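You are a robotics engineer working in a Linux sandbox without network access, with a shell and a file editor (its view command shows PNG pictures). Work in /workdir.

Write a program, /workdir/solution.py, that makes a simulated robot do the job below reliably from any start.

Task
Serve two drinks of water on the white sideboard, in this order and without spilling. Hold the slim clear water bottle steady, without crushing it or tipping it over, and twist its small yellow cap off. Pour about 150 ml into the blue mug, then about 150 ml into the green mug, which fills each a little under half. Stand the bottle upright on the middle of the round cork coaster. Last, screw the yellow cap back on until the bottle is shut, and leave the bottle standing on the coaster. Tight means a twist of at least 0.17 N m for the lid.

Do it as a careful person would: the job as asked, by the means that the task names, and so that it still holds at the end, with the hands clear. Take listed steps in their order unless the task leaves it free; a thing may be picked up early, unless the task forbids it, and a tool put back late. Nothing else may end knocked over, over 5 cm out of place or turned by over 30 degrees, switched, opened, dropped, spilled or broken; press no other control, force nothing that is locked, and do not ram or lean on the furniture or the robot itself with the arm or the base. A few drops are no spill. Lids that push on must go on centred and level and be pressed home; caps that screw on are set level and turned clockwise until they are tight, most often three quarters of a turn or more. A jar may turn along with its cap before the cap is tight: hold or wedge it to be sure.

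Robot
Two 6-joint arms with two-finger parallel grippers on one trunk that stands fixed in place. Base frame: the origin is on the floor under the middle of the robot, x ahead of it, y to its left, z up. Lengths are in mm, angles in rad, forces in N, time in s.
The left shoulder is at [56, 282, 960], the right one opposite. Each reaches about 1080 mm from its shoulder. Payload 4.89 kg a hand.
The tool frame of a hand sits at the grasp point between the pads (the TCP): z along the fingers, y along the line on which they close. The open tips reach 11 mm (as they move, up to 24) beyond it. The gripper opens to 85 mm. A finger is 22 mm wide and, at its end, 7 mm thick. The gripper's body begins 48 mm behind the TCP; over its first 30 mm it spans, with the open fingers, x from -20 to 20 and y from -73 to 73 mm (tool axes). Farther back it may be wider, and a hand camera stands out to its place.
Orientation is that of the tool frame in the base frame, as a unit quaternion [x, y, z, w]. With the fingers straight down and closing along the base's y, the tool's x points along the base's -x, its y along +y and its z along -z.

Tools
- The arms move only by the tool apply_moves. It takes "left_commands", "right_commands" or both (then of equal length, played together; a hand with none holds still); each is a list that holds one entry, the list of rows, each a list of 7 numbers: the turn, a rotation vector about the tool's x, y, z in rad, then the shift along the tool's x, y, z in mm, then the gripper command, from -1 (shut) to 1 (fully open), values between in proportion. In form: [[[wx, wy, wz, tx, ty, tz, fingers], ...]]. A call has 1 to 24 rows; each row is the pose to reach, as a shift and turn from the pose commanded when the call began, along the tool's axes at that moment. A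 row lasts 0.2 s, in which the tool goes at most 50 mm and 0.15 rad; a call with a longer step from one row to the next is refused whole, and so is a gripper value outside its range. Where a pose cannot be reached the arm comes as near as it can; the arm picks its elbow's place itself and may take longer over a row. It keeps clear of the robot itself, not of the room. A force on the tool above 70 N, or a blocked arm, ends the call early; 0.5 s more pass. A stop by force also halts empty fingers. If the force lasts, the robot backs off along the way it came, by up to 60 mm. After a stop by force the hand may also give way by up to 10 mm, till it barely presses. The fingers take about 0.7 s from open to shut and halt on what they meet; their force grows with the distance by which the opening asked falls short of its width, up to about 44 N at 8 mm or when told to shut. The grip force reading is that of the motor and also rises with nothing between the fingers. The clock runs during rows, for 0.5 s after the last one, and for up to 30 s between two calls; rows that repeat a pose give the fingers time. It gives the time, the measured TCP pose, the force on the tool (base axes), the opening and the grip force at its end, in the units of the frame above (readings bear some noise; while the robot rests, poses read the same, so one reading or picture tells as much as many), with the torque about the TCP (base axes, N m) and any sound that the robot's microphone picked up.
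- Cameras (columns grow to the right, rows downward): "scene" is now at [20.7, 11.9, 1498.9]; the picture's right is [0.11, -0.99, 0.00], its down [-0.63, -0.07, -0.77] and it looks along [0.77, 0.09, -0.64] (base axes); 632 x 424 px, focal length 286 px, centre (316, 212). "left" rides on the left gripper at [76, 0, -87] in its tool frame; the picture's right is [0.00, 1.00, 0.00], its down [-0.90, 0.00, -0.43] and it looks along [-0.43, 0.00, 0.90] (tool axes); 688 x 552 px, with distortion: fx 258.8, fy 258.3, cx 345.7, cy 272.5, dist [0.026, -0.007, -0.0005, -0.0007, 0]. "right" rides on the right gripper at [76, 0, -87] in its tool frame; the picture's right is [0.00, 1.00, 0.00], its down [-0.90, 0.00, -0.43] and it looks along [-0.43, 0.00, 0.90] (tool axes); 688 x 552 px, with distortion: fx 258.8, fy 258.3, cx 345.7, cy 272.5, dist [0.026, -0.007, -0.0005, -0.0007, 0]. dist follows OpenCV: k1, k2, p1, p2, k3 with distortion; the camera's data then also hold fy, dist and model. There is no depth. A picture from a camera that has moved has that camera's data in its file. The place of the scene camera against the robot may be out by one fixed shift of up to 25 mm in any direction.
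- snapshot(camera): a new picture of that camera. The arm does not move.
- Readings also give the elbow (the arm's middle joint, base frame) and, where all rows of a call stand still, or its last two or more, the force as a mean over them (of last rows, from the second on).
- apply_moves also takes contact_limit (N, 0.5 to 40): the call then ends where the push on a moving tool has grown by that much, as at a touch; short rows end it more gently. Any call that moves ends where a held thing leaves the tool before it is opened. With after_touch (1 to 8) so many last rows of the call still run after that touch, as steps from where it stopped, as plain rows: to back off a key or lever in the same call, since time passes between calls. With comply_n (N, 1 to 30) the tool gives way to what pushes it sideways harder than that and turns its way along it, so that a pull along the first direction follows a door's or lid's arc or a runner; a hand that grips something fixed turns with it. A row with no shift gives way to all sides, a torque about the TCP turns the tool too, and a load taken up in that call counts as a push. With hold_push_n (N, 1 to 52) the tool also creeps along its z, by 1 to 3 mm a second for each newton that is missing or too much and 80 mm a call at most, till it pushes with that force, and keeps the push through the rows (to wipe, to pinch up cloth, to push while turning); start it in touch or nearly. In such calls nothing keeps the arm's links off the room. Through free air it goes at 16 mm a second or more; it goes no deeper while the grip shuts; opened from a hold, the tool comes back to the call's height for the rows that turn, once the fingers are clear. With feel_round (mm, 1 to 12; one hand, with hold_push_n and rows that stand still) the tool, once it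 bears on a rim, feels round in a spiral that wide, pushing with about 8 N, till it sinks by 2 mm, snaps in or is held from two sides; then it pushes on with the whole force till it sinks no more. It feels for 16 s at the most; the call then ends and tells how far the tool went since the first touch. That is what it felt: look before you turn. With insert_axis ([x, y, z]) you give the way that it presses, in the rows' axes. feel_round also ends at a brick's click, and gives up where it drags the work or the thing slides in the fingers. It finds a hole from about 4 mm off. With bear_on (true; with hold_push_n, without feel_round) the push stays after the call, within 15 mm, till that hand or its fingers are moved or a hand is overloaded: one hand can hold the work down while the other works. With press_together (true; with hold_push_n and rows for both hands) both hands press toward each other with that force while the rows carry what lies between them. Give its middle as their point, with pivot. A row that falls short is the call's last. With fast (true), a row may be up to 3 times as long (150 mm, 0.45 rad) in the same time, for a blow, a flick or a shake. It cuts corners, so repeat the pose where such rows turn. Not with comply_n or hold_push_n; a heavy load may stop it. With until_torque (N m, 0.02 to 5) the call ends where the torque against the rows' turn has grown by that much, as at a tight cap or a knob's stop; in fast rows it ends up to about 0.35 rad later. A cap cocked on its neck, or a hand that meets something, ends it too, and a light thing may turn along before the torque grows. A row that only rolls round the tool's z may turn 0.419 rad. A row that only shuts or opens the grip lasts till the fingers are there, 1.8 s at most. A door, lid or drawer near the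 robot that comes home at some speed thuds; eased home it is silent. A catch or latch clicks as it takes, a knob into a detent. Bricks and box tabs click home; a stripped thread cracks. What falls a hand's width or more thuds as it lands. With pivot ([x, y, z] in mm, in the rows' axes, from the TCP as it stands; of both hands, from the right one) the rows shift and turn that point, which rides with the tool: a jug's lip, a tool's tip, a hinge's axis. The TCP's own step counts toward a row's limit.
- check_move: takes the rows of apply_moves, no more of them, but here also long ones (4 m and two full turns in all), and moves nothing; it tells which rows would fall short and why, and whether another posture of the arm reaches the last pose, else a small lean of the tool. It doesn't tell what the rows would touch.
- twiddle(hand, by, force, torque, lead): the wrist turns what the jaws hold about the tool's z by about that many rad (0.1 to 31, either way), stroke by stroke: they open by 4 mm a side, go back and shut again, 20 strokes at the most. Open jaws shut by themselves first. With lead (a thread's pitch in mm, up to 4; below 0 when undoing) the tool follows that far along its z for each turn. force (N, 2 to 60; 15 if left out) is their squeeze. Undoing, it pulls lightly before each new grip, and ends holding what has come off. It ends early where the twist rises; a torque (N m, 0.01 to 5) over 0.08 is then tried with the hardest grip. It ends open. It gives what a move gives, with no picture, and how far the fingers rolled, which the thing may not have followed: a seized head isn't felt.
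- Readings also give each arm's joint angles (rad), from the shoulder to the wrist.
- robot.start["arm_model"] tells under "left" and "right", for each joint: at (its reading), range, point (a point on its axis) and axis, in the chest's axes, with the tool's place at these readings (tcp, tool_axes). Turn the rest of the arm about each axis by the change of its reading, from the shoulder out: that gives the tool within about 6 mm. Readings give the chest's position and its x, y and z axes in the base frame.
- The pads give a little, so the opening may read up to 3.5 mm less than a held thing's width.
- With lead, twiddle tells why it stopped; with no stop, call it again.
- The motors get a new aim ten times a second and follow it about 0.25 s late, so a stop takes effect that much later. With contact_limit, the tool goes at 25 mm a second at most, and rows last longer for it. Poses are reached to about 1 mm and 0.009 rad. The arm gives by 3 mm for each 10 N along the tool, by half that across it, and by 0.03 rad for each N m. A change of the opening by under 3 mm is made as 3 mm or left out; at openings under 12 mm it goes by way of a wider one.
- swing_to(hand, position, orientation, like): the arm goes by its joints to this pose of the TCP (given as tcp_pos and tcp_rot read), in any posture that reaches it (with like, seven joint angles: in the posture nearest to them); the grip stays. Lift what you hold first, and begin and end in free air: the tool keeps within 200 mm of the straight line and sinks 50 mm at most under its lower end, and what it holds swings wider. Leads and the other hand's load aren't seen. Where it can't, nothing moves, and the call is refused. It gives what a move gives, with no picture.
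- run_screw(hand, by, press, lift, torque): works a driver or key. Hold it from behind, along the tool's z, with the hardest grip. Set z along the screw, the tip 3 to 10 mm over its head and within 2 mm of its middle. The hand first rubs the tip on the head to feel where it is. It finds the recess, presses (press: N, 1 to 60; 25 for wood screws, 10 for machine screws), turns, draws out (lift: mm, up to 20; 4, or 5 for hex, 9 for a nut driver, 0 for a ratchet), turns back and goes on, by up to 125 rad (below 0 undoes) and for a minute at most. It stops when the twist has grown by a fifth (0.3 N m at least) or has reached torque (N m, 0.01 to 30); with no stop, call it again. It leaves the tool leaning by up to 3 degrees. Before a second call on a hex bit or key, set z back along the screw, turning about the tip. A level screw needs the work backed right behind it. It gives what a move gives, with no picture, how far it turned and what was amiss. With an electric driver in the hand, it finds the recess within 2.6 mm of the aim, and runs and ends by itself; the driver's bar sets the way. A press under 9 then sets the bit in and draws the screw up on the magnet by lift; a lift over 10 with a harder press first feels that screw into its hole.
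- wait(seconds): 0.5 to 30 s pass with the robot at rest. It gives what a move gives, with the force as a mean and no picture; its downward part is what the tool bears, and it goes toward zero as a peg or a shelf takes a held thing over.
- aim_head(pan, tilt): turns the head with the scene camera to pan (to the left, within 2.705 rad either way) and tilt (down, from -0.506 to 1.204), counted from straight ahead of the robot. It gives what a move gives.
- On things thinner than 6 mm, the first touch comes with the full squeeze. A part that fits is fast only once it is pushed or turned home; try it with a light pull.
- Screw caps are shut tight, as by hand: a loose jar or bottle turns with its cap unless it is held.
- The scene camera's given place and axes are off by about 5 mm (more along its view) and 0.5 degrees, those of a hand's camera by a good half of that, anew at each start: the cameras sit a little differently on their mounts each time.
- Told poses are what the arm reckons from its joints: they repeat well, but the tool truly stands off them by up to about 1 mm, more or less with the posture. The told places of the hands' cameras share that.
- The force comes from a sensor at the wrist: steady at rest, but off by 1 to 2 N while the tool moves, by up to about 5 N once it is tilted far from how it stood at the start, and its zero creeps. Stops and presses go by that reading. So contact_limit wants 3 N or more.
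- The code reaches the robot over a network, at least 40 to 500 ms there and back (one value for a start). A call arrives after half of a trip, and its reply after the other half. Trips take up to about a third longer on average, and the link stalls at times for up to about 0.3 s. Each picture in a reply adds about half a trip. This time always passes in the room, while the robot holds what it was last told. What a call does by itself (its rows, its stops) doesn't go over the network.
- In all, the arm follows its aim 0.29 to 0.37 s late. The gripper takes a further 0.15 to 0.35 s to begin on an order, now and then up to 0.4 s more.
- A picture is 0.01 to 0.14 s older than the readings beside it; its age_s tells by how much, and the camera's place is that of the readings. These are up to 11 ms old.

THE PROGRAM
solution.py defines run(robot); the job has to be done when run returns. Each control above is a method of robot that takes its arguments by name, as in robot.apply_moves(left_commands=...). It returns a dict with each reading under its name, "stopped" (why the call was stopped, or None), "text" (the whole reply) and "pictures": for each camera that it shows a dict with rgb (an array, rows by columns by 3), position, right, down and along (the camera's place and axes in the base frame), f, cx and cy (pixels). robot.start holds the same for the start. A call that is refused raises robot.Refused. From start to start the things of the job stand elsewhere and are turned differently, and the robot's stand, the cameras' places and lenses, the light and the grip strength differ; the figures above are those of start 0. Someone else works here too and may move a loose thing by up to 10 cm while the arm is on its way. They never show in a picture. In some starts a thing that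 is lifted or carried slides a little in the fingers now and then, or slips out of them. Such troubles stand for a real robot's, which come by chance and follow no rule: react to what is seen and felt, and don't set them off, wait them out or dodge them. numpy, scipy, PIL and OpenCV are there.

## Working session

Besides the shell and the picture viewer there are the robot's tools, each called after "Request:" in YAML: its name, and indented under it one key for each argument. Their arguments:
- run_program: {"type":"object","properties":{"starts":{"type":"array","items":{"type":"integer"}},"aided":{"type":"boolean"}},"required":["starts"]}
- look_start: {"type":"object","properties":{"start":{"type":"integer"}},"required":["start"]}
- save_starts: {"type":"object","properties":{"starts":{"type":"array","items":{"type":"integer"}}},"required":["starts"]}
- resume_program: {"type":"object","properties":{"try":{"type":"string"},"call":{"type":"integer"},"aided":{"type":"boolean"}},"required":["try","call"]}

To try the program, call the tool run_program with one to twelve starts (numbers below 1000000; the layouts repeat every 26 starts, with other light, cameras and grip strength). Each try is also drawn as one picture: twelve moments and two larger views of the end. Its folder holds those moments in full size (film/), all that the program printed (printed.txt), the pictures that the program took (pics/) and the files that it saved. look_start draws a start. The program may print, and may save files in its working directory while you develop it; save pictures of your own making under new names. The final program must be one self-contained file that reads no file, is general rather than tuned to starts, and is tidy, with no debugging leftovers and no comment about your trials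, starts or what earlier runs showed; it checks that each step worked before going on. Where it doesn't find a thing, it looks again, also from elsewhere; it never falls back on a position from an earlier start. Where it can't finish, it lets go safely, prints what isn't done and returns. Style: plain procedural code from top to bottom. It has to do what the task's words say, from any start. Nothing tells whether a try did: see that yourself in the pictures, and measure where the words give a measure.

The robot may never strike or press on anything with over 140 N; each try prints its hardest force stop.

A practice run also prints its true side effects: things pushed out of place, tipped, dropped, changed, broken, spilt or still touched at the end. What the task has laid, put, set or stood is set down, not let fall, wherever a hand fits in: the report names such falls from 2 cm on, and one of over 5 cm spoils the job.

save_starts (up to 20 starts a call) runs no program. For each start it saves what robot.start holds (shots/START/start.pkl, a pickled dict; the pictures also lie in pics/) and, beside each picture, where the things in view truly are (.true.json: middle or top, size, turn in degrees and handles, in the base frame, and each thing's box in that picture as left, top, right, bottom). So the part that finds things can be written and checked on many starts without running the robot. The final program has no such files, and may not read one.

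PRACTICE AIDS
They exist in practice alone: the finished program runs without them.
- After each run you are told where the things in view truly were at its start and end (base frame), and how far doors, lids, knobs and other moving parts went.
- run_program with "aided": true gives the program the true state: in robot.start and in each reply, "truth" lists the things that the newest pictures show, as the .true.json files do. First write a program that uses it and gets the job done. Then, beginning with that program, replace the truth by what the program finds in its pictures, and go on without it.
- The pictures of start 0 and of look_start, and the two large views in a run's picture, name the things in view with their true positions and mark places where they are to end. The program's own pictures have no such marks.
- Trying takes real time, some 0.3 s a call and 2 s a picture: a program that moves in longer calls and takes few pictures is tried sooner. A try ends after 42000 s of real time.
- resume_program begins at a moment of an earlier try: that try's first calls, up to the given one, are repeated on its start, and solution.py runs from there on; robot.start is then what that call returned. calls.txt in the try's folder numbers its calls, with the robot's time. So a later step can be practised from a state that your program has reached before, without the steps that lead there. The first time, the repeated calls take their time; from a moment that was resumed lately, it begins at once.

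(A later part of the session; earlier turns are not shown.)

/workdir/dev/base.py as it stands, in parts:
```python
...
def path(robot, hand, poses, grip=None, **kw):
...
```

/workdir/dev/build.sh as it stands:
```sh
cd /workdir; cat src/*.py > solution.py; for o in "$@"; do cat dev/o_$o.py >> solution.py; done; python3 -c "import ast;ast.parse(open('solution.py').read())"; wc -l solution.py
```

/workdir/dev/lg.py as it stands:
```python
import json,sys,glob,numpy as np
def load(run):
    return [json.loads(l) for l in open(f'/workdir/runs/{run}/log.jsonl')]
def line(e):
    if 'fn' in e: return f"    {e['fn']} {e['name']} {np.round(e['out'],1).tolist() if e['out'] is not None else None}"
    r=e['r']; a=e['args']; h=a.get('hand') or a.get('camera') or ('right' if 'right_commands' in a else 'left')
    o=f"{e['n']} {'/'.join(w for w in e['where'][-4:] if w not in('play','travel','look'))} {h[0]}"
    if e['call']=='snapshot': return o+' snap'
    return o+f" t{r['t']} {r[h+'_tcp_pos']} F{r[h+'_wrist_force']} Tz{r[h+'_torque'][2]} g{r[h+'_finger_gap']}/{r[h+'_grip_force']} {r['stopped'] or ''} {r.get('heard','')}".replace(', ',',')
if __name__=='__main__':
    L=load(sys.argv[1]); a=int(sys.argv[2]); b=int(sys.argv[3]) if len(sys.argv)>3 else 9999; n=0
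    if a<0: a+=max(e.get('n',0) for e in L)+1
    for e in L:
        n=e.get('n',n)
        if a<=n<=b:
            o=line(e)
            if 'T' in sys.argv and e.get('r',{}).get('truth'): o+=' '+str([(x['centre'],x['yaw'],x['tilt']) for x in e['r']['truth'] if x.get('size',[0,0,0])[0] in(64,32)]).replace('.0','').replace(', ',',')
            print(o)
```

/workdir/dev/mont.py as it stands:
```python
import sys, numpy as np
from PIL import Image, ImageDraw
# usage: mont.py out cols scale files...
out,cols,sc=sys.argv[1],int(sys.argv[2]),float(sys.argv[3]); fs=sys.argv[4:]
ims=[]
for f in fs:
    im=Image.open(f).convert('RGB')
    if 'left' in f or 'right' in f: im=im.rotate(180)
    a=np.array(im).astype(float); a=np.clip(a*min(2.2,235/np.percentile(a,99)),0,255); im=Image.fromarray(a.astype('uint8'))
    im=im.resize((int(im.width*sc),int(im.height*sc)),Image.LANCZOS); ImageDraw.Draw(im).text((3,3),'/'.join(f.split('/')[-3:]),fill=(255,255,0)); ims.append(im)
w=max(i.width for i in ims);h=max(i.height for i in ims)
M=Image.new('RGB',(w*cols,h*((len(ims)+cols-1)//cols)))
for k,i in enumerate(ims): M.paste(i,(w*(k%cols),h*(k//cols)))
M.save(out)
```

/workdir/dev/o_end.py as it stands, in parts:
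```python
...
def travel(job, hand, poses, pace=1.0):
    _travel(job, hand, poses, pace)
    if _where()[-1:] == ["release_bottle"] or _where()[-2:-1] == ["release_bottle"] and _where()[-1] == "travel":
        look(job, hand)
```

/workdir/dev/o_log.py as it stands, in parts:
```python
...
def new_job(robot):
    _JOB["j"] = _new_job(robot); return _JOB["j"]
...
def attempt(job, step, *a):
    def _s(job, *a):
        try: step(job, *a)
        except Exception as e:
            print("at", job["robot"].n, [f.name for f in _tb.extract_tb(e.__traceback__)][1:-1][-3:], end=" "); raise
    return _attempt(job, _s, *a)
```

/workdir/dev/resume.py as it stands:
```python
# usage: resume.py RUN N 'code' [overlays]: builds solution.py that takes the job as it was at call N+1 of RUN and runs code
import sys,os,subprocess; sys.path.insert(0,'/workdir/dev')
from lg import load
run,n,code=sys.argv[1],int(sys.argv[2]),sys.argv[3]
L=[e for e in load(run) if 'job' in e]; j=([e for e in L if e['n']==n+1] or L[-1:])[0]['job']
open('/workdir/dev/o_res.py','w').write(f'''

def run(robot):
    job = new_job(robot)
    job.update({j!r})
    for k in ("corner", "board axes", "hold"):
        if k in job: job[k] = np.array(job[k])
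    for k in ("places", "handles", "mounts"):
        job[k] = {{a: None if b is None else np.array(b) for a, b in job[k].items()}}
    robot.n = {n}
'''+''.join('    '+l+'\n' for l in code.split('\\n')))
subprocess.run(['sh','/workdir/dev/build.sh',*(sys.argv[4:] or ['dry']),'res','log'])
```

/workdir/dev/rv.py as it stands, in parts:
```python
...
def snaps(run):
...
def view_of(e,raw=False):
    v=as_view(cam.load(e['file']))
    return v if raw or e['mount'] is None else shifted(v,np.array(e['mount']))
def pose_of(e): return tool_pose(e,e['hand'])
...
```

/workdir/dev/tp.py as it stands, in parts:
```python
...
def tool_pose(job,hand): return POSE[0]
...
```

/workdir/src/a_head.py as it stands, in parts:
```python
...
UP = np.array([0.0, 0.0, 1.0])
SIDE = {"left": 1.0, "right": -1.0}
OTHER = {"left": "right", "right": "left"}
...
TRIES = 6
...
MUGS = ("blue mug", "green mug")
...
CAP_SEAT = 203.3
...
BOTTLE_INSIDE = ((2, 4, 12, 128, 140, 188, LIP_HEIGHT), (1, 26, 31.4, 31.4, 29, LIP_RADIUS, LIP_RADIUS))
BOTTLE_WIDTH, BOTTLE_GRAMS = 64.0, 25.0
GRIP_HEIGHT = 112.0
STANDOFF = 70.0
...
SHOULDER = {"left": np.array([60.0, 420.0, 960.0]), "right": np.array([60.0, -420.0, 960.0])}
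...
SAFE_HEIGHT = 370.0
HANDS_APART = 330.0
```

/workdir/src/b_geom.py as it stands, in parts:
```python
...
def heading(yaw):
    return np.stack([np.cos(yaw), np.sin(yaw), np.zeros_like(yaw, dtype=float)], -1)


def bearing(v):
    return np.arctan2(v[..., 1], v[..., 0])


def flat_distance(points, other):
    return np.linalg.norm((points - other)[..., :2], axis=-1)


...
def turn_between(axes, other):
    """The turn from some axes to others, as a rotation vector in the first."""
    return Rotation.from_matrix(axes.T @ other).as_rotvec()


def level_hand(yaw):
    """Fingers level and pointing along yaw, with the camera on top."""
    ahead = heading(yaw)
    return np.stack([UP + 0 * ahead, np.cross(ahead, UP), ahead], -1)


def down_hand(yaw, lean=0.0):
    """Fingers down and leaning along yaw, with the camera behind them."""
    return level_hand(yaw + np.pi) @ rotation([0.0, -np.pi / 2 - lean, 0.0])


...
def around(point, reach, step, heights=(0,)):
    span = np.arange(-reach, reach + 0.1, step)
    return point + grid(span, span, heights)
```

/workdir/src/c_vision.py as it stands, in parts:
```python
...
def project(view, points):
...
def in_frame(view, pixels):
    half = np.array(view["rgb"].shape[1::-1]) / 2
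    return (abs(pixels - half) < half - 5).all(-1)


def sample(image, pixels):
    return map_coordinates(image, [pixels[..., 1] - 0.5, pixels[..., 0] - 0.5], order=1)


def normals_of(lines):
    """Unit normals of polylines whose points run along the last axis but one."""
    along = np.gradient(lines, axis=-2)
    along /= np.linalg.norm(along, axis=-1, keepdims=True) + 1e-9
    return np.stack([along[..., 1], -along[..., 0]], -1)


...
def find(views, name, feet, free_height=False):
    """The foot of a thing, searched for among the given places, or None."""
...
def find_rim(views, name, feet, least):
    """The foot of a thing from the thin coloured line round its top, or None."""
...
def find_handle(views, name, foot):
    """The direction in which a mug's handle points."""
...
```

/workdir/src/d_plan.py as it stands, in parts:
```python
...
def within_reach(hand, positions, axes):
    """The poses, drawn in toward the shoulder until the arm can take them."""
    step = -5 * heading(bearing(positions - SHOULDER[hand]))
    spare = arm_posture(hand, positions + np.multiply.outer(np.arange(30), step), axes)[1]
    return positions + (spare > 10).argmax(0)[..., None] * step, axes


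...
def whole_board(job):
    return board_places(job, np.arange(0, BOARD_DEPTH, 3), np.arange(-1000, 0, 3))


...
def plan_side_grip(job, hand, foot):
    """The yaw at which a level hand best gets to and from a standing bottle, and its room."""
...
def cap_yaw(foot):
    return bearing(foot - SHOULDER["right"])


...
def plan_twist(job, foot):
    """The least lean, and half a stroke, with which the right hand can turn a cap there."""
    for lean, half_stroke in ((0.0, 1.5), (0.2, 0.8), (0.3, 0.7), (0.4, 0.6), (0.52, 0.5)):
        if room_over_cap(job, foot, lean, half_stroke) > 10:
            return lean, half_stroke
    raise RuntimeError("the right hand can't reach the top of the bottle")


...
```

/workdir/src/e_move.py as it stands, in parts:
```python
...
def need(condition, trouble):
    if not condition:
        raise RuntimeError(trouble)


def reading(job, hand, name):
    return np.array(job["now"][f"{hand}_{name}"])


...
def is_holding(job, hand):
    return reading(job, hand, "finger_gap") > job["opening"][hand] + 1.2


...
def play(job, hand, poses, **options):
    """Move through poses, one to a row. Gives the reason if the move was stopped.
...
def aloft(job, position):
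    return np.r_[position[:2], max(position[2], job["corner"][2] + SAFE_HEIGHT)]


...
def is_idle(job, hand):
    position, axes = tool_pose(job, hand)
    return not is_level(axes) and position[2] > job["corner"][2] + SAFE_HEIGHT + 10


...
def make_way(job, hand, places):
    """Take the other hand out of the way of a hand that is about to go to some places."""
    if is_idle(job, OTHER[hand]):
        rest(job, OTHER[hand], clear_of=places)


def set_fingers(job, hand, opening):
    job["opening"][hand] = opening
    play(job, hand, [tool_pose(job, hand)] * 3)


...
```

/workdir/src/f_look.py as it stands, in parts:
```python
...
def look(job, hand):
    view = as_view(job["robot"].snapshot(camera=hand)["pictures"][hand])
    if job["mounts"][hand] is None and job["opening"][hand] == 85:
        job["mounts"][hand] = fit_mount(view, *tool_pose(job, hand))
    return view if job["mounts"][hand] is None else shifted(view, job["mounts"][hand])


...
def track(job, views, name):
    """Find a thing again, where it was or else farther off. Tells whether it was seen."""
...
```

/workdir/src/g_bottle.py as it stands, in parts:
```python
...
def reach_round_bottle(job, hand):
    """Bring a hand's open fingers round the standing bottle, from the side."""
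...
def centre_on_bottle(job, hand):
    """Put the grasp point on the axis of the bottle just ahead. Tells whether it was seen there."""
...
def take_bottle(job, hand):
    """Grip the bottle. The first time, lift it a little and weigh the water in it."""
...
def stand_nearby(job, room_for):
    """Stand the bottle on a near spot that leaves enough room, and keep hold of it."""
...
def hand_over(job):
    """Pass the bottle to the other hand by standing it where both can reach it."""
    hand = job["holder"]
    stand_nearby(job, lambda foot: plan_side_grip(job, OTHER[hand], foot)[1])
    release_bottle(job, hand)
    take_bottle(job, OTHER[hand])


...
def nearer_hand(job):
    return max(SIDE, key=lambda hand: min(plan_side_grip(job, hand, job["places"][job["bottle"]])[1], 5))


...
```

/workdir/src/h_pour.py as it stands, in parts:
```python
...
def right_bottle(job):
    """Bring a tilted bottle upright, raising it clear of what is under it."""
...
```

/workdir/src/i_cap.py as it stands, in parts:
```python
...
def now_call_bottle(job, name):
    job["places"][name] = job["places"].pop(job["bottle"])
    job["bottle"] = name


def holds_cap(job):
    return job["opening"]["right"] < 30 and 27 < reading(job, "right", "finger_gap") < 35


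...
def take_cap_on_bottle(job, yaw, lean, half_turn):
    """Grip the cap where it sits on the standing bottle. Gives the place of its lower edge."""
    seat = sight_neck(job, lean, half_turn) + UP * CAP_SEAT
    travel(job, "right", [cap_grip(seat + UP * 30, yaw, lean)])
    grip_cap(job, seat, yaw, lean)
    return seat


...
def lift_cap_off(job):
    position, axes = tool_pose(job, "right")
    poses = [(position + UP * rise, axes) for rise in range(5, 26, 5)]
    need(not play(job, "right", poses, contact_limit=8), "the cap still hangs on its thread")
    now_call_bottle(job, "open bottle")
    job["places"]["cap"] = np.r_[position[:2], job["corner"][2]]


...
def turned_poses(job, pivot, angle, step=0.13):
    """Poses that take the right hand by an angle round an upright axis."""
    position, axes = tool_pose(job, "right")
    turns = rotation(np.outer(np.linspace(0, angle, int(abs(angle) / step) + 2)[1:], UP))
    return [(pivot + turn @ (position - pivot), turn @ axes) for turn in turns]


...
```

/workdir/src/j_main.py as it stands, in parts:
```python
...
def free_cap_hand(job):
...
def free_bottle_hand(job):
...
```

```bash
cd /workdir && cat > /tmp/e.py <<'E'
import sys; sys.path.insert(0,'dev'); from sub import sub,rep
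rep('f','def track',None,'''def track(job, views, name):
    """Find a thing again, where it was or else farther off. Tells whether it was seen."""
    old = job["places"][name]
    near, wide = around(old, 6, 1.5), whole_board(job) if name == "cap" else around(old, 120, 2.5)
    if name == "open bottle":
        feet = (find_rim(views, name, *search) for search in ((wide, 0.9), (near, 0.35)))
    else:
        feet = (find(views, name, search) for search in (near, wide))
    for foot in feet:
        if foot is not None:
            job["places"][name] = foot
            if name in MUGS and flat_distance(foot, old) > 12:
                job["handles"][name] = find_handle(views, name, foot)
            return True
    return False


def search_from_above(job, hand, name):
    """Look for a thing with an idle hand, from either side of its last place."""
    place = aloft(job, job["places"][name])
    views = []
    for turn in (-0.5, 0.5):
        axes = down_hand(bearing(place - SHOULDER[hand]) + turn, 0.15)
        position = place - 50 * heading(bearing(axes[:, 2]))
        if not is_idle(job, OTHER[hand]):
            position[1] = SIDE[hand] * max(SIDE[hand] * position[1], way_out(job, hand))
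        make_way(job, hand, [position])
        hop(job, hand, *within_reach(hand, position, axes))
        views.append(look(job, hand))
    rest(job, hand)
    return track(job, views, name)


def look_again(job, wanted=None):
    """Bring all places up to date, and tell whether any has changed.

    If the wanted thing isn't in view, the idle hands look for it from elsewhere.
    """
    names = {*MUGS, "coaster", wanted} - {None}
    before = dict(job["places"])
    views = [look(job, hand) for hand in SIDE]
    job["seen"] = {name for name in names if track(job, views, name)}
    for hand in ("right", "left"):
        if wanted in names - job["seen"] and is_idle(job, hand):
            job["seen"] |= {wanted} if search_from_above(job, hand, wanted) else set()
    return any(flat_distance(job["places"][name], before[name]) > 12 for name in names)


def find_in_hand(job, view):
    """The bottle's foot in the frame of the hand that holds it, or None."""
    position, axes = tool_pose(job, job["holder"])
    righted = level_hand(0.0) @ axes.T
    squash = np.ones(3)
    if job["bottle"] == "open bottle":
        squash[1] = (reading(job, job["holder"], "finger_gap") + 1.2) / BOTTLE_WIDTH
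    upright = dict(view, position=righted @ (view["position"] - position) / squash,
                   axes=squash[:, None] * righted @ view["axes"])
    feet = around(-UP * GRIP_HEIGHT, 24, 2, np.arange(-40, 20, 1.5))
    foot = find([upright], job["bottle"], feet, True)
    return None if foot is None else foot @ level_hand(0.0)


def measure_hold(job):
    """See how the bottle sits in the fingers. Gives the view."""
    view = look(job, job["holder"])
    hold = find_in_hand(job, view)
    need(hold is not None, "the bottle has slipped in the fingers")
    job["hold"] = hold
    return view
''')
rep('e','def rest(','''    poses = {False''','''def way_out(job, hand, clear_of=()):
    """How far to its side a hand has to keep, to be well clear of the other hand's work."""
    work = [tool_pose(job, OTHER[hand])[0], *clear_of]
    return max(SIDE[hand] * place[1] for place in work) + HANDS_APART


def rest(job, hand, level=False, clear_of=()):
    """Take a hand aloft and to its side, its fingers level or down."""
    side, out = SIDE[hand], max(way_out(job, hand, clear_of), 270)
    place = np.array([580, side * out, job["corner"][2] + SAFE_HEIGHT + 50])
''')
rep('g','def reach_round_bottle','def centre_on_bottle','''def reach_round_bottle(job, hand):
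    """Bring a hand's open fingers round the standing bottle, from the side."""
    name = job["bottle"]
    look_again(job, name)
    make_way(job, hand, [job["places"][name]])
    rest(job, hand, level=True)
    for _ in range(4):
        need(name in job["seen"], "the bottle is not to be seen")
        foot = job["places"][name]
        yaw, room = plan_side_grip(job, hand, foot)
        need(room > 1, "there is no room for the hand beside the bottle")
        standoff, axes = foot + UP * GRIP_HEIGHT - STANDOFF * heading(yaw), level_hand(yaw)
        hop(job, hand, standoff + UP * 140, axes)
        if not look_again(job, name) and name in job["seen"]:
            need(not play(job, hand, [(standoff, axes)], contact_limit=8), "the hand met something")
            need(centre_on_bottle(job, hand), "the bottle isn't where the hand comes for it")
            return
    raise RuntimeError("the things don't stay where they are")


''')
sub('g','''    travel(job, hand, [(position - np.clip(STANDOFF - ahead, 0, STANDOFF) * axes[:, 2], axes)], 0.4)
''','''    if is_upright(axes):
        back = np.clip(STANDOFF - ahead, 0, STANDOFF)
        travel(job, hand, [(position - back * axes[:, 2], axes)], 0.4)
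''')
sub('h','    if axes[2, 0] < 0.99:','    if not is_upright(axes):')
sub('d','def arm_posture(','''def is_upright(axes):
    return axes[2, 0] > 0.99


def arm_posture(''')
rep('j','def free_bottle_hand','    for hand in SIDE:','''def free_bottle_hand(job):
    if job["lifted"] and is_holding(job, job["holder"]):
        right_bottle(job)
        stand_nearby(job, lambda foot: np.inf)
    elif job["lifted"]:
        job["places"][job["bottle"]], job["lifted"] = below(job, job["holder"]), False
''')
sub('e','def hop(','''def below(job, hand):
    return np.r_[tool_pose(job, hand)[0][:2], job["corner"][2]]


def hop(''')
rep('i','def lift_cap_off','def clear_way_to_cap','''def lift_cap_off(job):
    position, axes = tool_pose(job, "right")
    poses = [(position + UP * rise, axes) for rise in range(5, 26, 5)]
    if play(job, "right", poses, contact_limit=8):
        gone = job["holder"] and find_in_hand(job, look(job, "left")) is None
        need(gone and not holds_cap(job), "the cap is still on the bottle")
    now_call_bottle(job, "open bottle")
    job["places"]["cap"] = below(job, "right")


''')
sub('i','''    job["places"].pop("cap", None)
''','''    need(holds_cap(job), "the cap has slipped from the fingers")
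    del job["places"]["cap"]
''')
sub('i','''    need(holds_cap(job), "the cap has slipped from the fingers")
    lower_to_touch''','''    lower_to_touch''')
sub('i','''    if job["bottle"] == "open bottle":
        return
''','''    if job["bottle"] == "open bottle":
        look_again(job, "cap")
        return
''')
sub('i','''        travel(job, "right", [(position + UP * 0.1 * push, axes)])
''','''        give = ARM_GIVE * max(reading(job, "right", "wrist_force")[2], 0)
        play(job, "right", [(position + UP * give, axes)])
''')
sub('a','ARM_RADIUS = 58.0','ARM_RADIUS = 58.0\nARM_GIVE = 0.3')
sub('j','keep_hold = holds_cap(job) and failures < TRIES','keep_hold = job["opening"]["right"] < 30 and failures < TRIES')
E
python3 /tmp/e.py; cat > dev/o_undo.py <<'E'


def undo_test(job):
    free_cap_hand(job); free_bottle_hand(job)
    if nearer_hand(job) == "right":
        take_bottle(job, "right"); hand_over(job)
    else:
        take_bottle(job, "left")
    seat = job["places"]["shut bottle"] + UP * CAP_SEAT
    lean, half = plan_twist(job, seat)
    seat = take_cap_on_bottle(job, cap_yaw(seat), lean, half)
    set_fingers(job, "right", 22)
    for lim in (0.1, 0.14, 0.17, 0.2, 0.23, 0.26, 0.3):
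        a = tool_pose(job, "right")[1]; t0 = reading(job, "right", "torque")[2]
        s = play(job, "right", turned_poses(job, seat, 0.3, 0.015), until_torque=max(lim - max(t0, 0), 0.02))
        print(lim, "t0", t0, (s or "")[:18], "turn %.3f" % np.linalg.norm(turn_between(a, tool_pose(job, "right")[1])), reading(job, "right", "torque")[2])
        if not s: break
E
python3 dev/resume.py 021_start90 209 'undo_test(job)' dry undo
```

```text
1547 solution.py
```

Request:
resume_program:
  try: "021_start90"
  call: 209

```text
start 90: the program ran to its end; ended at 605 s after 61 calls; force stops 0; side effects: water is still touched; water/cap is still touched; picture: runs/022_start90/film.png
truly, at the start (base frame, mm): still water bottle middle [930.0, 0.0, 934.0], turned 83.0 degrees; mug middle [798.0, -79.0, 875.0], turned 177.0 degrees; mug middle [766.0, -243.0, 875.0], turned 33.0 degrees; coaster middle [643.0, -565.0, 831.0], turned 141.0 degrees
truly, at the end (base frame, mm): still water bottle middle [597.0, -461.0, 934.0], turned 33.0 degrees; mug middle [717.0, -128.0, 875.0], turned 174.0 degrees; mug middle [766.0, -243.0, 875.0], turned 33.0 degrees; coaster middle [644.0, -566.0, 831.0], turned 139.0 degrees; lid middle [597.0, -461.0, 1038.0], turned 4.0 degrees; sugar bowl lid middle [678.0, -702.0, 865.0], turned -6.0 degrees; sugar bowl middle [678.0, -702.0, 860.0], turned -6.0 degrees; teapot lid middle [833.0, -632.0, 957.0], turned -96.0 degrees; teapot middle [833.0, -628.0, 887.0], turned -96.0 degrees; lid middle [898.0, -415.0, 935.0], turned -91.0 degrees; tea tin middle [898.0, -415.0, 884.0], turned -91.0 degrees; top sideboard drawer middle [688.0, -543.0, 653.0], slid to 0.0 (shut 0.0, open 338.0); water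 jug middle [646.0, -859.0, 933.0], turned -96.0 degrees; spray bottle middle [913.0, -186.0, 963.0], turned -96.0 degrees; spray bottle trigger middle [917.0, -149.0, 1053.0], turned to -0.0 degrees (shut 0.0, open 20.0); vacuum flask middle [851.0, -833.0, 954.0], turned -96.0 degrees
truly, parts that move: spray bottle trigger turns from 0 (shut) to 20 (open) degrees: -0 at the start, -0 to -0 on the way, -0 at the end; top sideboard drawer slides from 0 (shut) to 338 (open) mm: 0 at the start, 0 to 0 on the way, 0 at the end; kettle lid turns from 0 (shut) to 82 (open) degrees: -0 at the start, -0 to -0 on the way, -0 at the end
0.1 t0 -0.03 stopped in row 3 ( turn 0.006 0.02
0.14 t0 0.02 stopped in row 3 ( turn 0.006 0.0
0.17 t0 0.0 stopped in row 3 ( turn 0.005 -0.03
0.2 t0 -0.03 stopped in row 3 ( turn 0.010 0.04
0.23 t0 0.04 stopped in row 4 ( turn 0.012 0.0
0.26 t0 0.0 stopped in row 3 ( turn 0.016 0.01
0.3 t0 0.01  turn 0.293 -0.08
```

```bash
cd /workdir && cat > /tmp/e.py <<'E'
import sys; sys.path.insert(0,'dev'); from sub import sub,rep
rep('j','def run(robot)',None,'''def work_through(job, steps):
    """Do the steps in turn. After a trouble, free the hands and do the step again."""
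    failures = 0
    while steps and failures < TRIES:
        if attempt(job, *steps[0][1:]):
            steps, failures = steps[1:], 0
            continue
        failures += 1
        keep_hold = job["opening"]["right"] < 30 and failures < TRIES
        if job["places"]:
            attempt(job, free_cap_hand)
        if job["places"] and not keep_hold:
            attempt(job, free_bottle_hand)
    if steps:
        print("Not done:", ", ".join(step[0] for step in steps))


STEPS = [
    ("find the things", survey),
    ("open the bottle", open_bottle),
    ("fill the blue mug", pour, "blue mug"),
    ("fill the green mug", pour, "green mug"),
    ("stand the bottle on the coaster", stand_on_coaster),
    ("screw the cap on", close_bottle),
    ("leave the bottle on the coaster", leave_bottle),
]


def run(robot):
    work_through(new_job(robot), STEPS)
''')
E
python3 /tmp/e.py; echo 'STEPS = [(s[0], globals()[s[1].__name__], *s[2:]) for s in STEPS]' >> dev/o_log.py; python3 dev/resume.py 021_start111 83 'work_through(job, STEPS[2:])' dry end
```

```text
1564 solution.py
```

Request:
resume_program:
  try: "021_start111"
  call: 83

```text
start 111: the program ran to its end; ended at 411 s after 144 calls; force stops 0; side effects: none; picture: runs/023_start111/film.png
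truly, at the start (base frame, mm): still water bottle middle [867.0, 362.0, 917.0], turned -63.0 degrees; mug middle [993.0, 221.0, 858.0], turned 72.0 degrees; mug middle [753.0, 162.0, 858.0], turned 21.0 degrees; coaster middle [816.0, -171.0, 814.0], turned 42.0 degrees; lid middle [867.0, 362.0, 1021.0], turned -63.0 degrees
truly, at the end (base frame, mm): still water bottle middle [818.0, -169.0, 923.0], turned -84.0 degrees; mug middle [993.0, 221.0, 858.0], turned 72.0 degrees; mug middle [753.0, 162.0, 858.0], turned 21.0 degrees; coaster middle [816.0, -172.0, 814.0], turned 42.0 degrees; lid middle [818.0, -169.0, 1027.0], turned -93.0 degrees
truly, parts that move: top sideboard drawer slides from 0 (shut) to 338 (open) mm: 0 at the start, 0 to 0 on the way, 0 at the end; spray bottle trigger turns from 0 (shut) to 20 (open) degrees: -0 at the start, -0 to -0 on the way, -0 at the end
at 87 ['carry', 'travel', 'travel'] Trouble: stopped in row 6 (left hand): the held thing left the tool; the commanded pose is now the measured one
```

```bash
cd /workdir && sh dev/build.sh wet end log
```

```text
1562 solution.py
```

Request:
run_program:
  starts: [156,157,133,140]

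```text
start 156: the program ran to its end; ended at 525 s after 265 calls; force stops 0; side effects: none; picture: runs/024_start156/film.png
truly, at the start (base frame, mm): still water bottle middle [723.0, 71.0, 922.0], turned 88.0 degrees; mug middle [912.0, 233.0, 863.0], turned -156.0 degrees; mug middle [925.0, -143.0, 863.0], turned 79.0 degrees; coaster middle [751.0, -55.0, 818.0], turned -15.0 degrees; lid middle [723.0, 71.0, 1025.0], turned 88.0 degrees
truly, at the end (base frame, mm): still water bottle middle [751.0, -55.0, 928.0], turned 71.0 degrees; mug middle [912.0, 233.0, 863.0], turned -156.0 degrees; mug middle [925.0, -143.0, 863.0], turned 79.0 degrees; coaster middle [751.0, -55.0, 818.0], turned -15.0 degrees; lid middle [751.0, -55.0, 1031.0], turned 82.0 degrees
truly, parts that move: spray bottle trigger turns from 0 (shut) to 20 (open) degrees: -0 at the start, -0 to -0 on the way, -0 at the end; top sideboard drawer slides from 0 (shut) to 338 (open) mm: 0 at the start, 0 to 0 on the way, 0 at the end
blue mug water 383 asked 150 weighed 177
green mug water 233 asked 150 weighed 142
at 202 ['close_bottle', 'set_cap_on', 'cap_in_fingers'] Trouble: the cap doesn't sit straight in the fingers

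start 157: the program ran to its end; ended at 454 s after 243 calls; force stops 0; side effects: none; picture: runs/024_start157/film.png
truly, at the start (base frame, mm): still water bottle middle [603.0, 347.0, 927.0], turned 160.0 degrees; mug middle [639.0, 191.0, 868.0], turned 35.0 degrees; mug middle [818.0, 80.0, 868.0], turned -125.0 degrees; coaster middle [685.0, -148.0, 824.0], turned -13.0 degrees; lid middle [603.0, 347.0, 1031.0], turned 160.0 degrees
truly, at the end (base frame, mm): still water bottle middle [683.0, -146.0, 933.0], turned 93.0 degrees; mug middle [639.0, 191.0, 868.0], turned 35.0 degrees; mug middle [818.0, 80.0, 868.0], turned -125.0 degrees; coaster middle [686.0, -149.0, 824.0], turned -13.0 degrees; lid middle [683.0, -146.0, 1037.0], turned 142.0 degrees; spray bottle trigger middle [931.0, 94.0, 1046.0], turned to -0.0 degrees (shut 0.0, open 20.0)
truly, parts that move: spray bottle trigger turns from 0 (shut) to 20 (open) degrees: -0 at the start, -0 to -0 on the way, -0 at the end; top sideboard drawer slides from 0 (shut) to 338 (open) mm: 0 at the start, 0 to 0 on the way, 0 at the end
blue mug water 451 asked 150 weighed 104
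green mug water 301 asked 150 weighed 136

start 133: the program ran to its end; ended at 570 s after 311 calls; force stops 0; side effects: none; picture: runs/024_start133/film.png
truly, at the start (base frame, mm): still water bottle middle [800.0, 274.0, 927.0], turned -3.0 degrees; mug middle [900.0, 114.0, 868.0], turned 110.0 degrees; mug middle [781.0, -152.0, 868.0], turned -69.0 degrees; coaster middle [670.0, -291.0, 824.0], turned -107.0 degrees; lid middle [800.0, 274.0, 1031.0], turned -3.0 degrees
truly, at the end (base frame, mm): still water bottle middle [668.0, -289.0, 933.0], turned -40.0 degrees; mug middle [900.0, 114.0, 868.0], turned 110.0 degrees; mug middle [781.0, -152.0, 868.0], turned -69.0 degrees; coaster middle [670.0, -291.0, 824.0], turned -108.0 degrees; lid middle [668.0, -289.0, 1037.0], turned -55.0 degrees; teapot lid middle [886.0, -393.0, 950.0], turned -95.0 degrees
truly, parts that move: spray bottle trigger turns from 0 (shut) to 20 (open) degrees: -0 at the start, -0 to -0 on the way, -0 at the end; top sideboard drawer slides from 0 (shut) to 338 (open) mm: 0 at the start, 0 to 0 on the way, 0 at the end; kettle lid turns from 0 (shut) to 82 (open) degrees: -0 at the start, -0 to -0 on the way, -0 at the end
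blue mug water 373 asked 150 weighed 176
green mug water 223 asked 150 weighed 155
at 188 ['close_bottle'] Trouble: the cap is not to be seen
at 220 ['close_bottle'] Trouble: the cap doesn't go over the neck

start 140: the program ran to its end; ended at 501 s after 247 calls; force stops 0; side effects: none; picture: runs/024_start140/film.png
truly, at the start (base frame, mm): still water bottle middle [973.0, 284.0, 922.0], turned 49.0 degrees; mug middle [965.0, 139.0, 863.0], turned -155.0 degrees; mug middle [693.0, -1.0, 863.0], turned 109.0 degrees; coaster middle [774.0, -261.0, 818.0], turned 82.0 degrees
truly, at the end (base frame, mm): still water bottle middle [776.0, -256.0, 928.0], turned 44.0 degrees; mug middle [965.0, 139.0, 863.0], turned -155.0 degrees; mug middle [693.0, -1.0, 863.0], turned 109.0 degrees; coaster middle [775.0, -262.0, 818.0], turned 82.0 degrees; lid middle [776.0, -256.0, 1031.0], turned 61.0 degrees
truly, parts that move: spray bottle trigger turns from 0 (shut) to 20 (open) degrees: -0 at the start, -0 to -0 on the way, -0 at the end; top sideboard drawer slides from 0 (shut) to 338 (open) mm: 0 at the start, 0 to 0 on the way, 0 at the end
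blue mug water 427 asked 150 weighed 154
green mug water 277 asked 150 weighed 113
```

```bash
cd /workdir; cat > /tmp/w.py <<'E'
exec(open('/workdir/dev/rv.py').read())
fs=[];f2=[]
for run in ('024_start156','024_start157','024_start133','024_start140'):
  for e in snaps(run):
    if 'end_views' in e['where']: fs.append(e['file'])
    if 'gauge_mug' in e['where']: f2.append(e['file'])
os.system('python3 dev/mont.py /tmp/m.png 4 0.6 '+' '.join(fs+f2))
E
python3 /tmp/w.py
```

```text
(no output)
```

View /tmp/m.png

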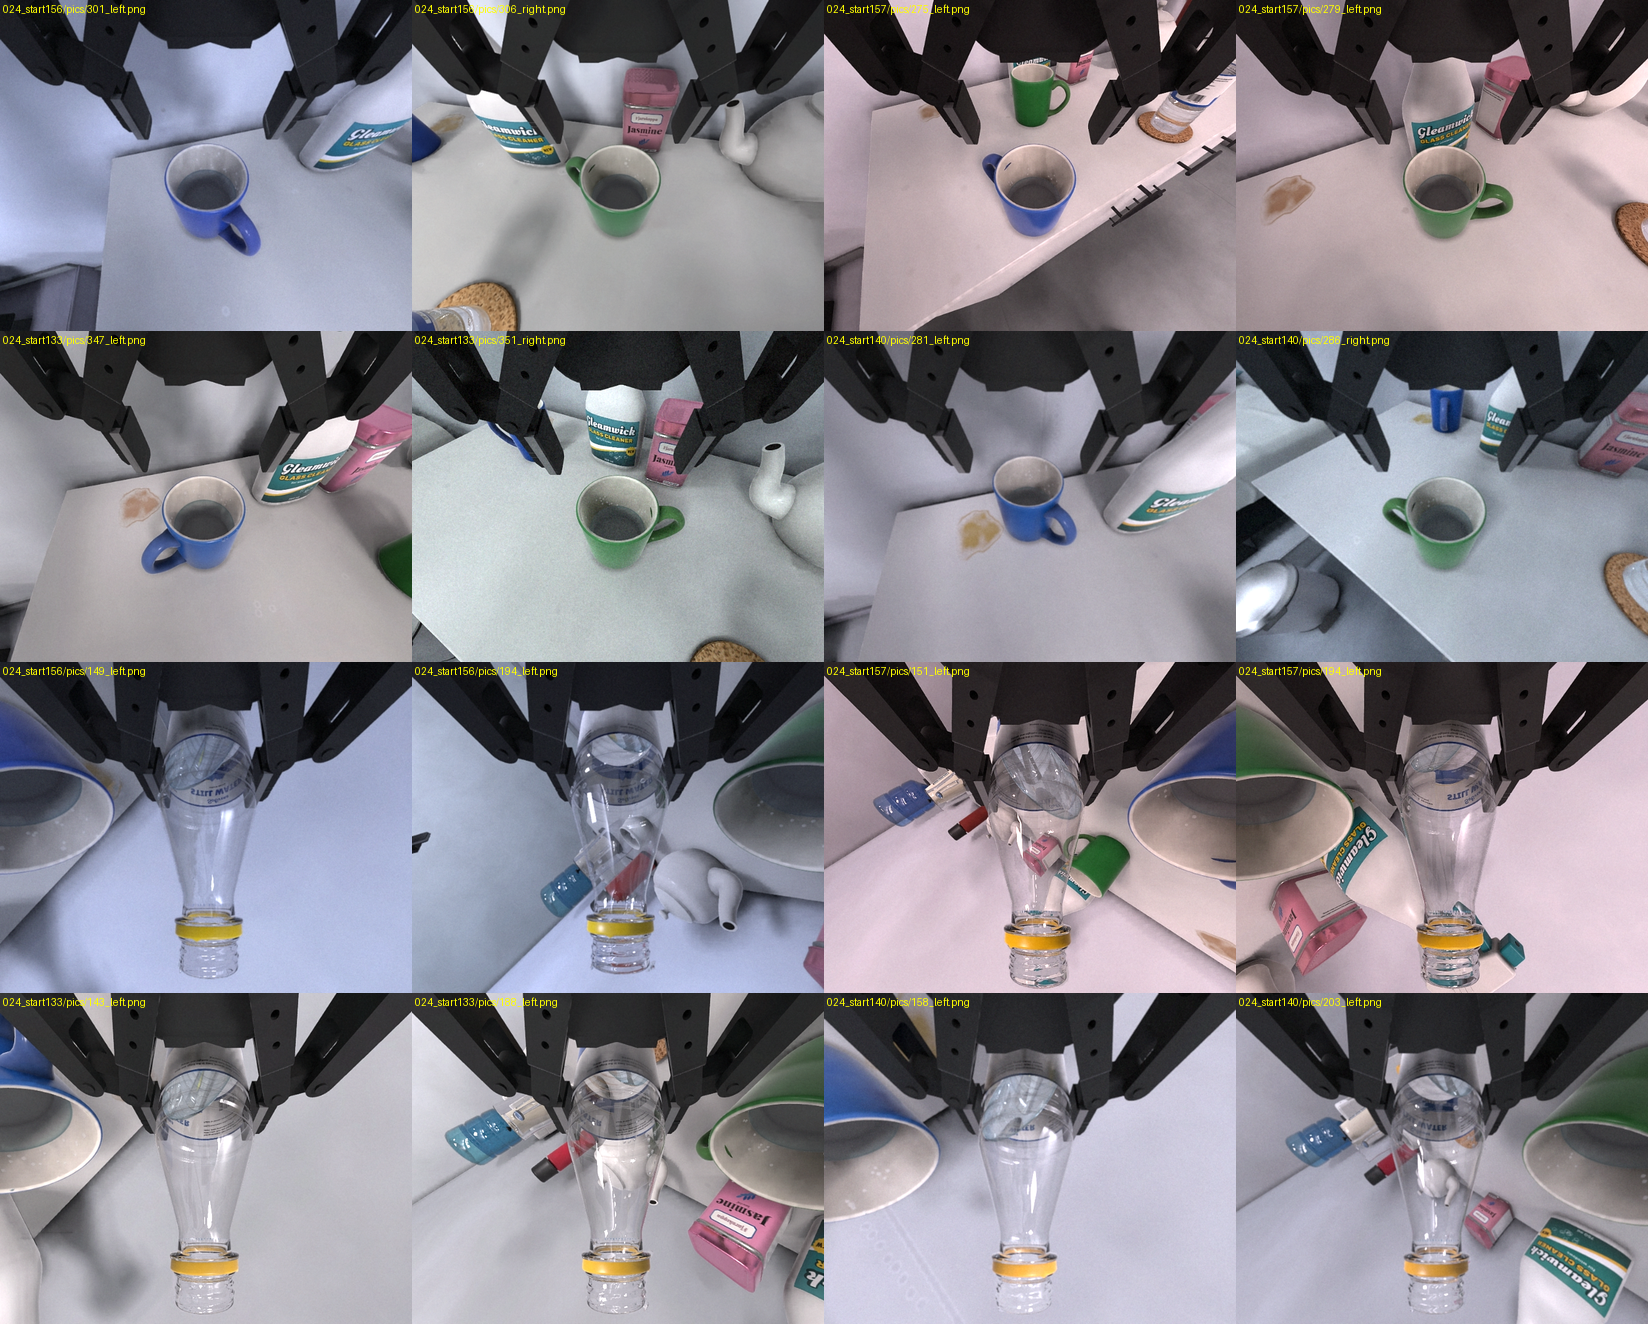

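```bash
cd /workdir; cat > dev/g1.py <<'E'
exec(open('/workdir/dev/rv.py').read())
import matplotlib; matplotlib.use('Agg')
E
python3 -c "import matplotlib" 2>&1 | tail -1; cat > dev/g1.py <<'E'
exec(open('/workdir/dev/rv.py').read())
def items(runs):
  for run in runs:
    S=snaps(run); E=[e for e in S if 'end_views' in e['where']]; G=[e for e in S if 'gauge_mug' in e['where']]
    for k,name in enumerate(MUGS):
        for e in (E[k],G[k]):
            v=view_of(e); f0=np.array(e['job']['places'][name]); foot=find_rim([v],name,around(f0,10,0.25),0.2)
            yield run,name,e,v,(f0 if foot is None else foot),f0
if __name__=='__main__':
  T=[]
  for run,name,e,v,foot,f0 in items(['024_start156','024_start157','024_start133','024_start140']):
    z=np.arange(100,0,-.25); a=bearing(foot-v['position'])+np.linspace(-1.5,1.5,120)
    P=foot+np.interp(z,[5,95],[32,35.3])[:,None,None]*heading(a)+z[:,None,None]*UP
    px=project(v,P); im=np.stack([sample(v['rgb'][...,c],px) for c in range(3)],-1)
    ok=in_frame(v,px)[:,35:85]; L=np.log(im[:,35:85]+.02); 
    d=((L[:-8]-L[8:])*(ok[:-8]&ok[8:])[...,None]).sum(1)/np.maximum((ok[:-8]&ok[8:]).sum(1),1)[:,None]; zz=z[4:-4]
    m=(zz>15)&(zz<85); k=np.where(m,d[:,0],0).argmax(); t=d[:,0]-d[:,2]; k2=np.where(m,t,0).argmax()
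    far=m&(abs(zz-zz[k])>4)
    print(run[4:],name[:2],e['where'][-2][:5],(foot-f0)[:2],'z %.1f step'%zz[k],d[k].round(2).tolist(),'2nd %.2f'%d[far,0].max(),'| tint z %.1f %.3f 2nd %.3f'%(zz[k2],t[k2],t[far].max()),'n',ok[k].sum())
    t=(np.clip(im*200,0,255)).astype('uint8').copy(); t[::40,:5]=(255,0,0); T.append(np.pad(t,((0,4),(0,4),(0,0))))
  Image.fromarray(np.vstack([np.hstack(T[0::2]),np.hstack(T[1::2])])).resize((1500,808)).save('/tmp/m.png')
E
python3 dev/g1.py | head -20
```

```text
ModuleNotFoundError: No module named 'matplotlib'
start156 bl end_v [-0.3 -0.7] z 56.0 step [0.21, 0.17, 0.14] 2nd 0.07 | tint z 55.8 0.075 2nd 0.012 n 50
start156 bl gauge [-0.2  0.1] z 54.5 step [0.32, 0.25, 0.19] 2nd 0.08 | tint z 54.5 0.131 2nd 0.016 n 50
start156 gr end_v [-1.1 -2. ] z 46.0 step [0.2, 0.17, 0.14] 2nd 0.06 | tint z 46.0 0.063 2nd 0.011 n 50
start156 gr gauge [0.2 0.2] z 45.0 step [0.18, 0.13, 0.07] 2nd 0.06 | tint z 45.0 0.109 2nd 0.011 n 46
start157 bl end_v [ 1.1 -0.1] z 39.0 step [0.12, 0.08, 0.06] 2nd 0.09 | tint z 39.2 0.063 2nd 0.008 n 50
start157 bl gauge [-0.1  0.3] z 36.5 step [0.2, 0.14, 0.1] 2nd 0.18 | tint z 36.8 0.105 2nd 0.085 n 41
start157 gr end_v [-0.7 -0.1] z 48.5 step [0.2, 0.17, 0.14] 2nd 0.05 | tint z 48.5 0.061 2nd 0.011 n 50
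start157 gr gauge [0.  0.2] z 46.0 step [0.24, 0.18, 0.13] 2nd 0.06 | tint z 46.2 0.117 2nd 0.008 n 50
start133 bl end_v [-1.   0.4] z 58.2 step [0.24, 0.19, 0.18] 2nd 0.08 | tint z 58.0 0.063 2nd 0.007 n 50
start133 bl gauge [0.  0.3] z 56.8 step [0.31, 0.22, 0.21] 2nd 0.06 | tint z 56.8 0.104 2nd 0.008 n 46
start133 gr end_v [ 0.6 -0.9] z 44.5 step [0.15, 0.11, 0.08] 2nd 0.07 | tint z 44.8 0.069 2nd 0.011 n 50
start133 gr gauge [-0.  -0.2] z 42.2 step [0.16, 0.1, 0.07] 2nd 0.04 | tint z 42.5 0.097 2nd 0.009 n 49
start140 bl end_v [-1.1  0.1] z 43.8 step [0.16, 0.12, 0.1] 2nd 0.08 | tint z 43.8 0.055 2nd 0.010 n 50
start140 bl gauge [ 0.2 -0.4] z 43.0 step [0.26, 0.19, 0.16] 2nd 0.06 | tint z 43.0 0.104 2nd 0.010 n 48
start140 gr end_v [ 1.6 -2.4] z 50.0 step [0.12, 0.08, 0.06] 2nd 0.05 | tint z 49.8 0.057 2nd 0.016 n 50
start140 gr gauge [-0.  -0.2] z 47.8 step [0.21, 0.14, 0.12] 2nd 0.05 | tint z 48.0 0.093 2nd 0.007 n 50
```

View /tmp/m.png

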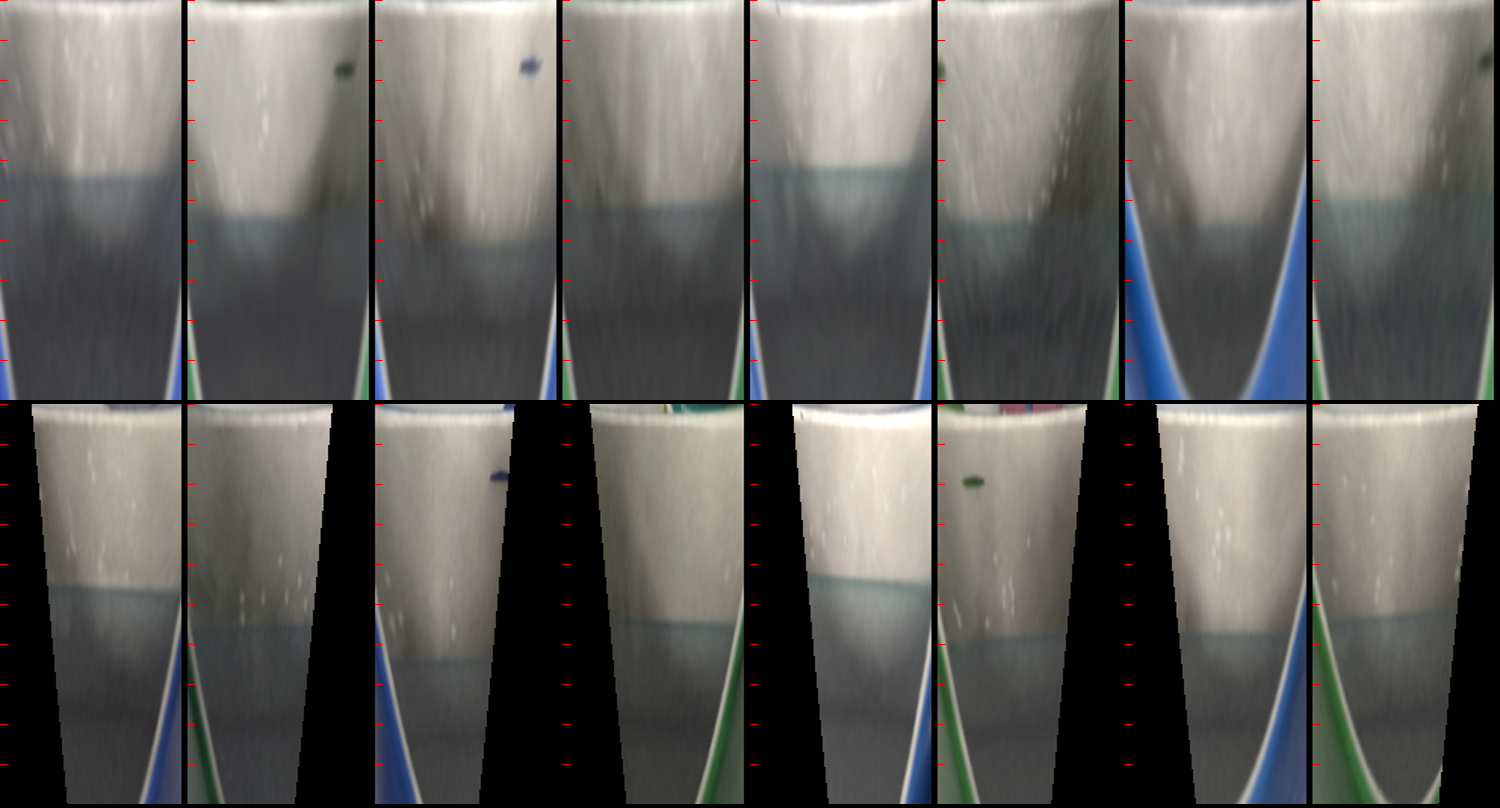

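```bash
cd /workdir && cat > dev/g2.py <<'E'
exec(open('/workdir/dev/rv.py').read())
def level_scores(v,p,A,hold,dr=0):
    tint=np.log(v['rgb'][...,2]+.02)-np.log(v['rgb'][...,0]+.02)
    z=np.arange(15,175,.25); r=np.interp(z,*BOTTLE_INSIDE)+dr
    # bottle axis through the grip point and the ring
    ring=hold+[200,0,0]; c=p+np.outer((z+hold[0])/ring[0],A@ring)
    a=np.linspace(0,2*np.pi,90)
    px=project(v,c[:,None]+r[:,None,None]*heading(a)); n=2*normals_of(px)*np.sign(v['position'][2]-c[:,2])[:,None,None]
    d=sample(tint,px+n)-sample(tint,px-n)
    return z,np.tanh(d/.05).mean(1),px
if __name__=='__main__':
  T=[]
  for run in sys.argv[1:]:
    S=snaps(run); L=load(run); o=run[4:]
    for e in S:
        if e['where'][-2]!='measure_hold': continue
        i=[k for k,x in enumerate(L) if x.get('n')==e['n']][0]
        if not L[i+1].get('out'): continue
        hold=np.array(L[i+1]['out'])@level_hand(0.); p,A=pose_of(e)
        if A[2,0]<.99: continue
        v=view_of(e); R=[level_scores(v,p,A,hold,dr) for dr in (-2,-1,0,1)]; b=int(np.argmax([x[1].max() for x in R])); z,s,px=R[b]; k=s.argmax()
        o+=f" | {z[k]:.1f} r{b-2} {s[k]:.2f}/{s[abs(z-z[k])>5].max():.2f}"
        if e['where'][-3]=='grip_bottle' or e['where'][-3]=='hold_firmly':
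            im=(np.clip(v['rgb']*200,0,255)).astype('uint8').copy()
            for q in px[k][::3]: cv2.circle(im,(int(q[0]),int(q[1])),1,(255,0,0),-1)
            T.append((run,im[230:480,220:470][::-1,::-1]))
    print(o)
  rows=[[t for r,t in T if r==run][:6] for run in sys.argv[1:5]]
  Image.fromarray(np.vstack([np.hstack(r+[0*r[0]]*(6-len(r))) for r in rows])).save('/tmp/m.png')
E
python3 dev/g2.py 024_start156 024_start157 024_start133 024_start140 | head
```

```text
start156 | 138.0 r-1 0.82/0.29 | 138.0 r-1 0.53/0.32 | 137.8 r-1 0.72/0.33 | 138.8 r-1 0.79/0.26 | 138.2 r-1 0.77/0.28 | 112.5 r1 0.62/0.38 | 112.5 r1 0.50/0.27 | 115.0 r-1 0.41/0.35 | 81.8 r-2 0.40/0.37
start157 | 138.2 r-1 0.91/0.33 | 138.5 r-1 0.93/0.38 | 138.5 r-1 0.86/0.38 | 138.2 r-1 0.86/0.44 | 138.0 r-1 0.87/0.39 | 102.8 r-2 0.93/0.48 | 102.5 r-2 0.45/0.42 | 113.2 r-2 0.47/0.44 | 111.0 r1 0.45/0.24
start133 | 138.5 r0 0.72/0.24 | 138.5 r0 0.72/0.26 | 138.0 r-1 0.56/0.27 | 138.2 r-1 0.72/0.33 | 138.5 r-1 0.72/0.32 | 114.2 r-1 0.43/0.38 | 115.5 r-2 0.46/0.28 | 115.0 r-2 0.43/0.26 | 114.8 r-2 0.37/0.28 | 114.0 r-2 0.43/0.26
start140 | 138.8 r-1 0.64/0.22 | 139.0 r-1 0.65/0.25 | 139.0 r0 0.65/0.18 | 138.5 r0 0.62/0.22 | 138.5 r0 0.61/0.23 | 138.2 r-1 0.62/0.28 | 113.8 r-1 0.43/0.37 | 110.8 r1 0.36/0.25 | 113.5 r-1 0.40/0.34 | 113.8 r-2 0.39/0.27
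```

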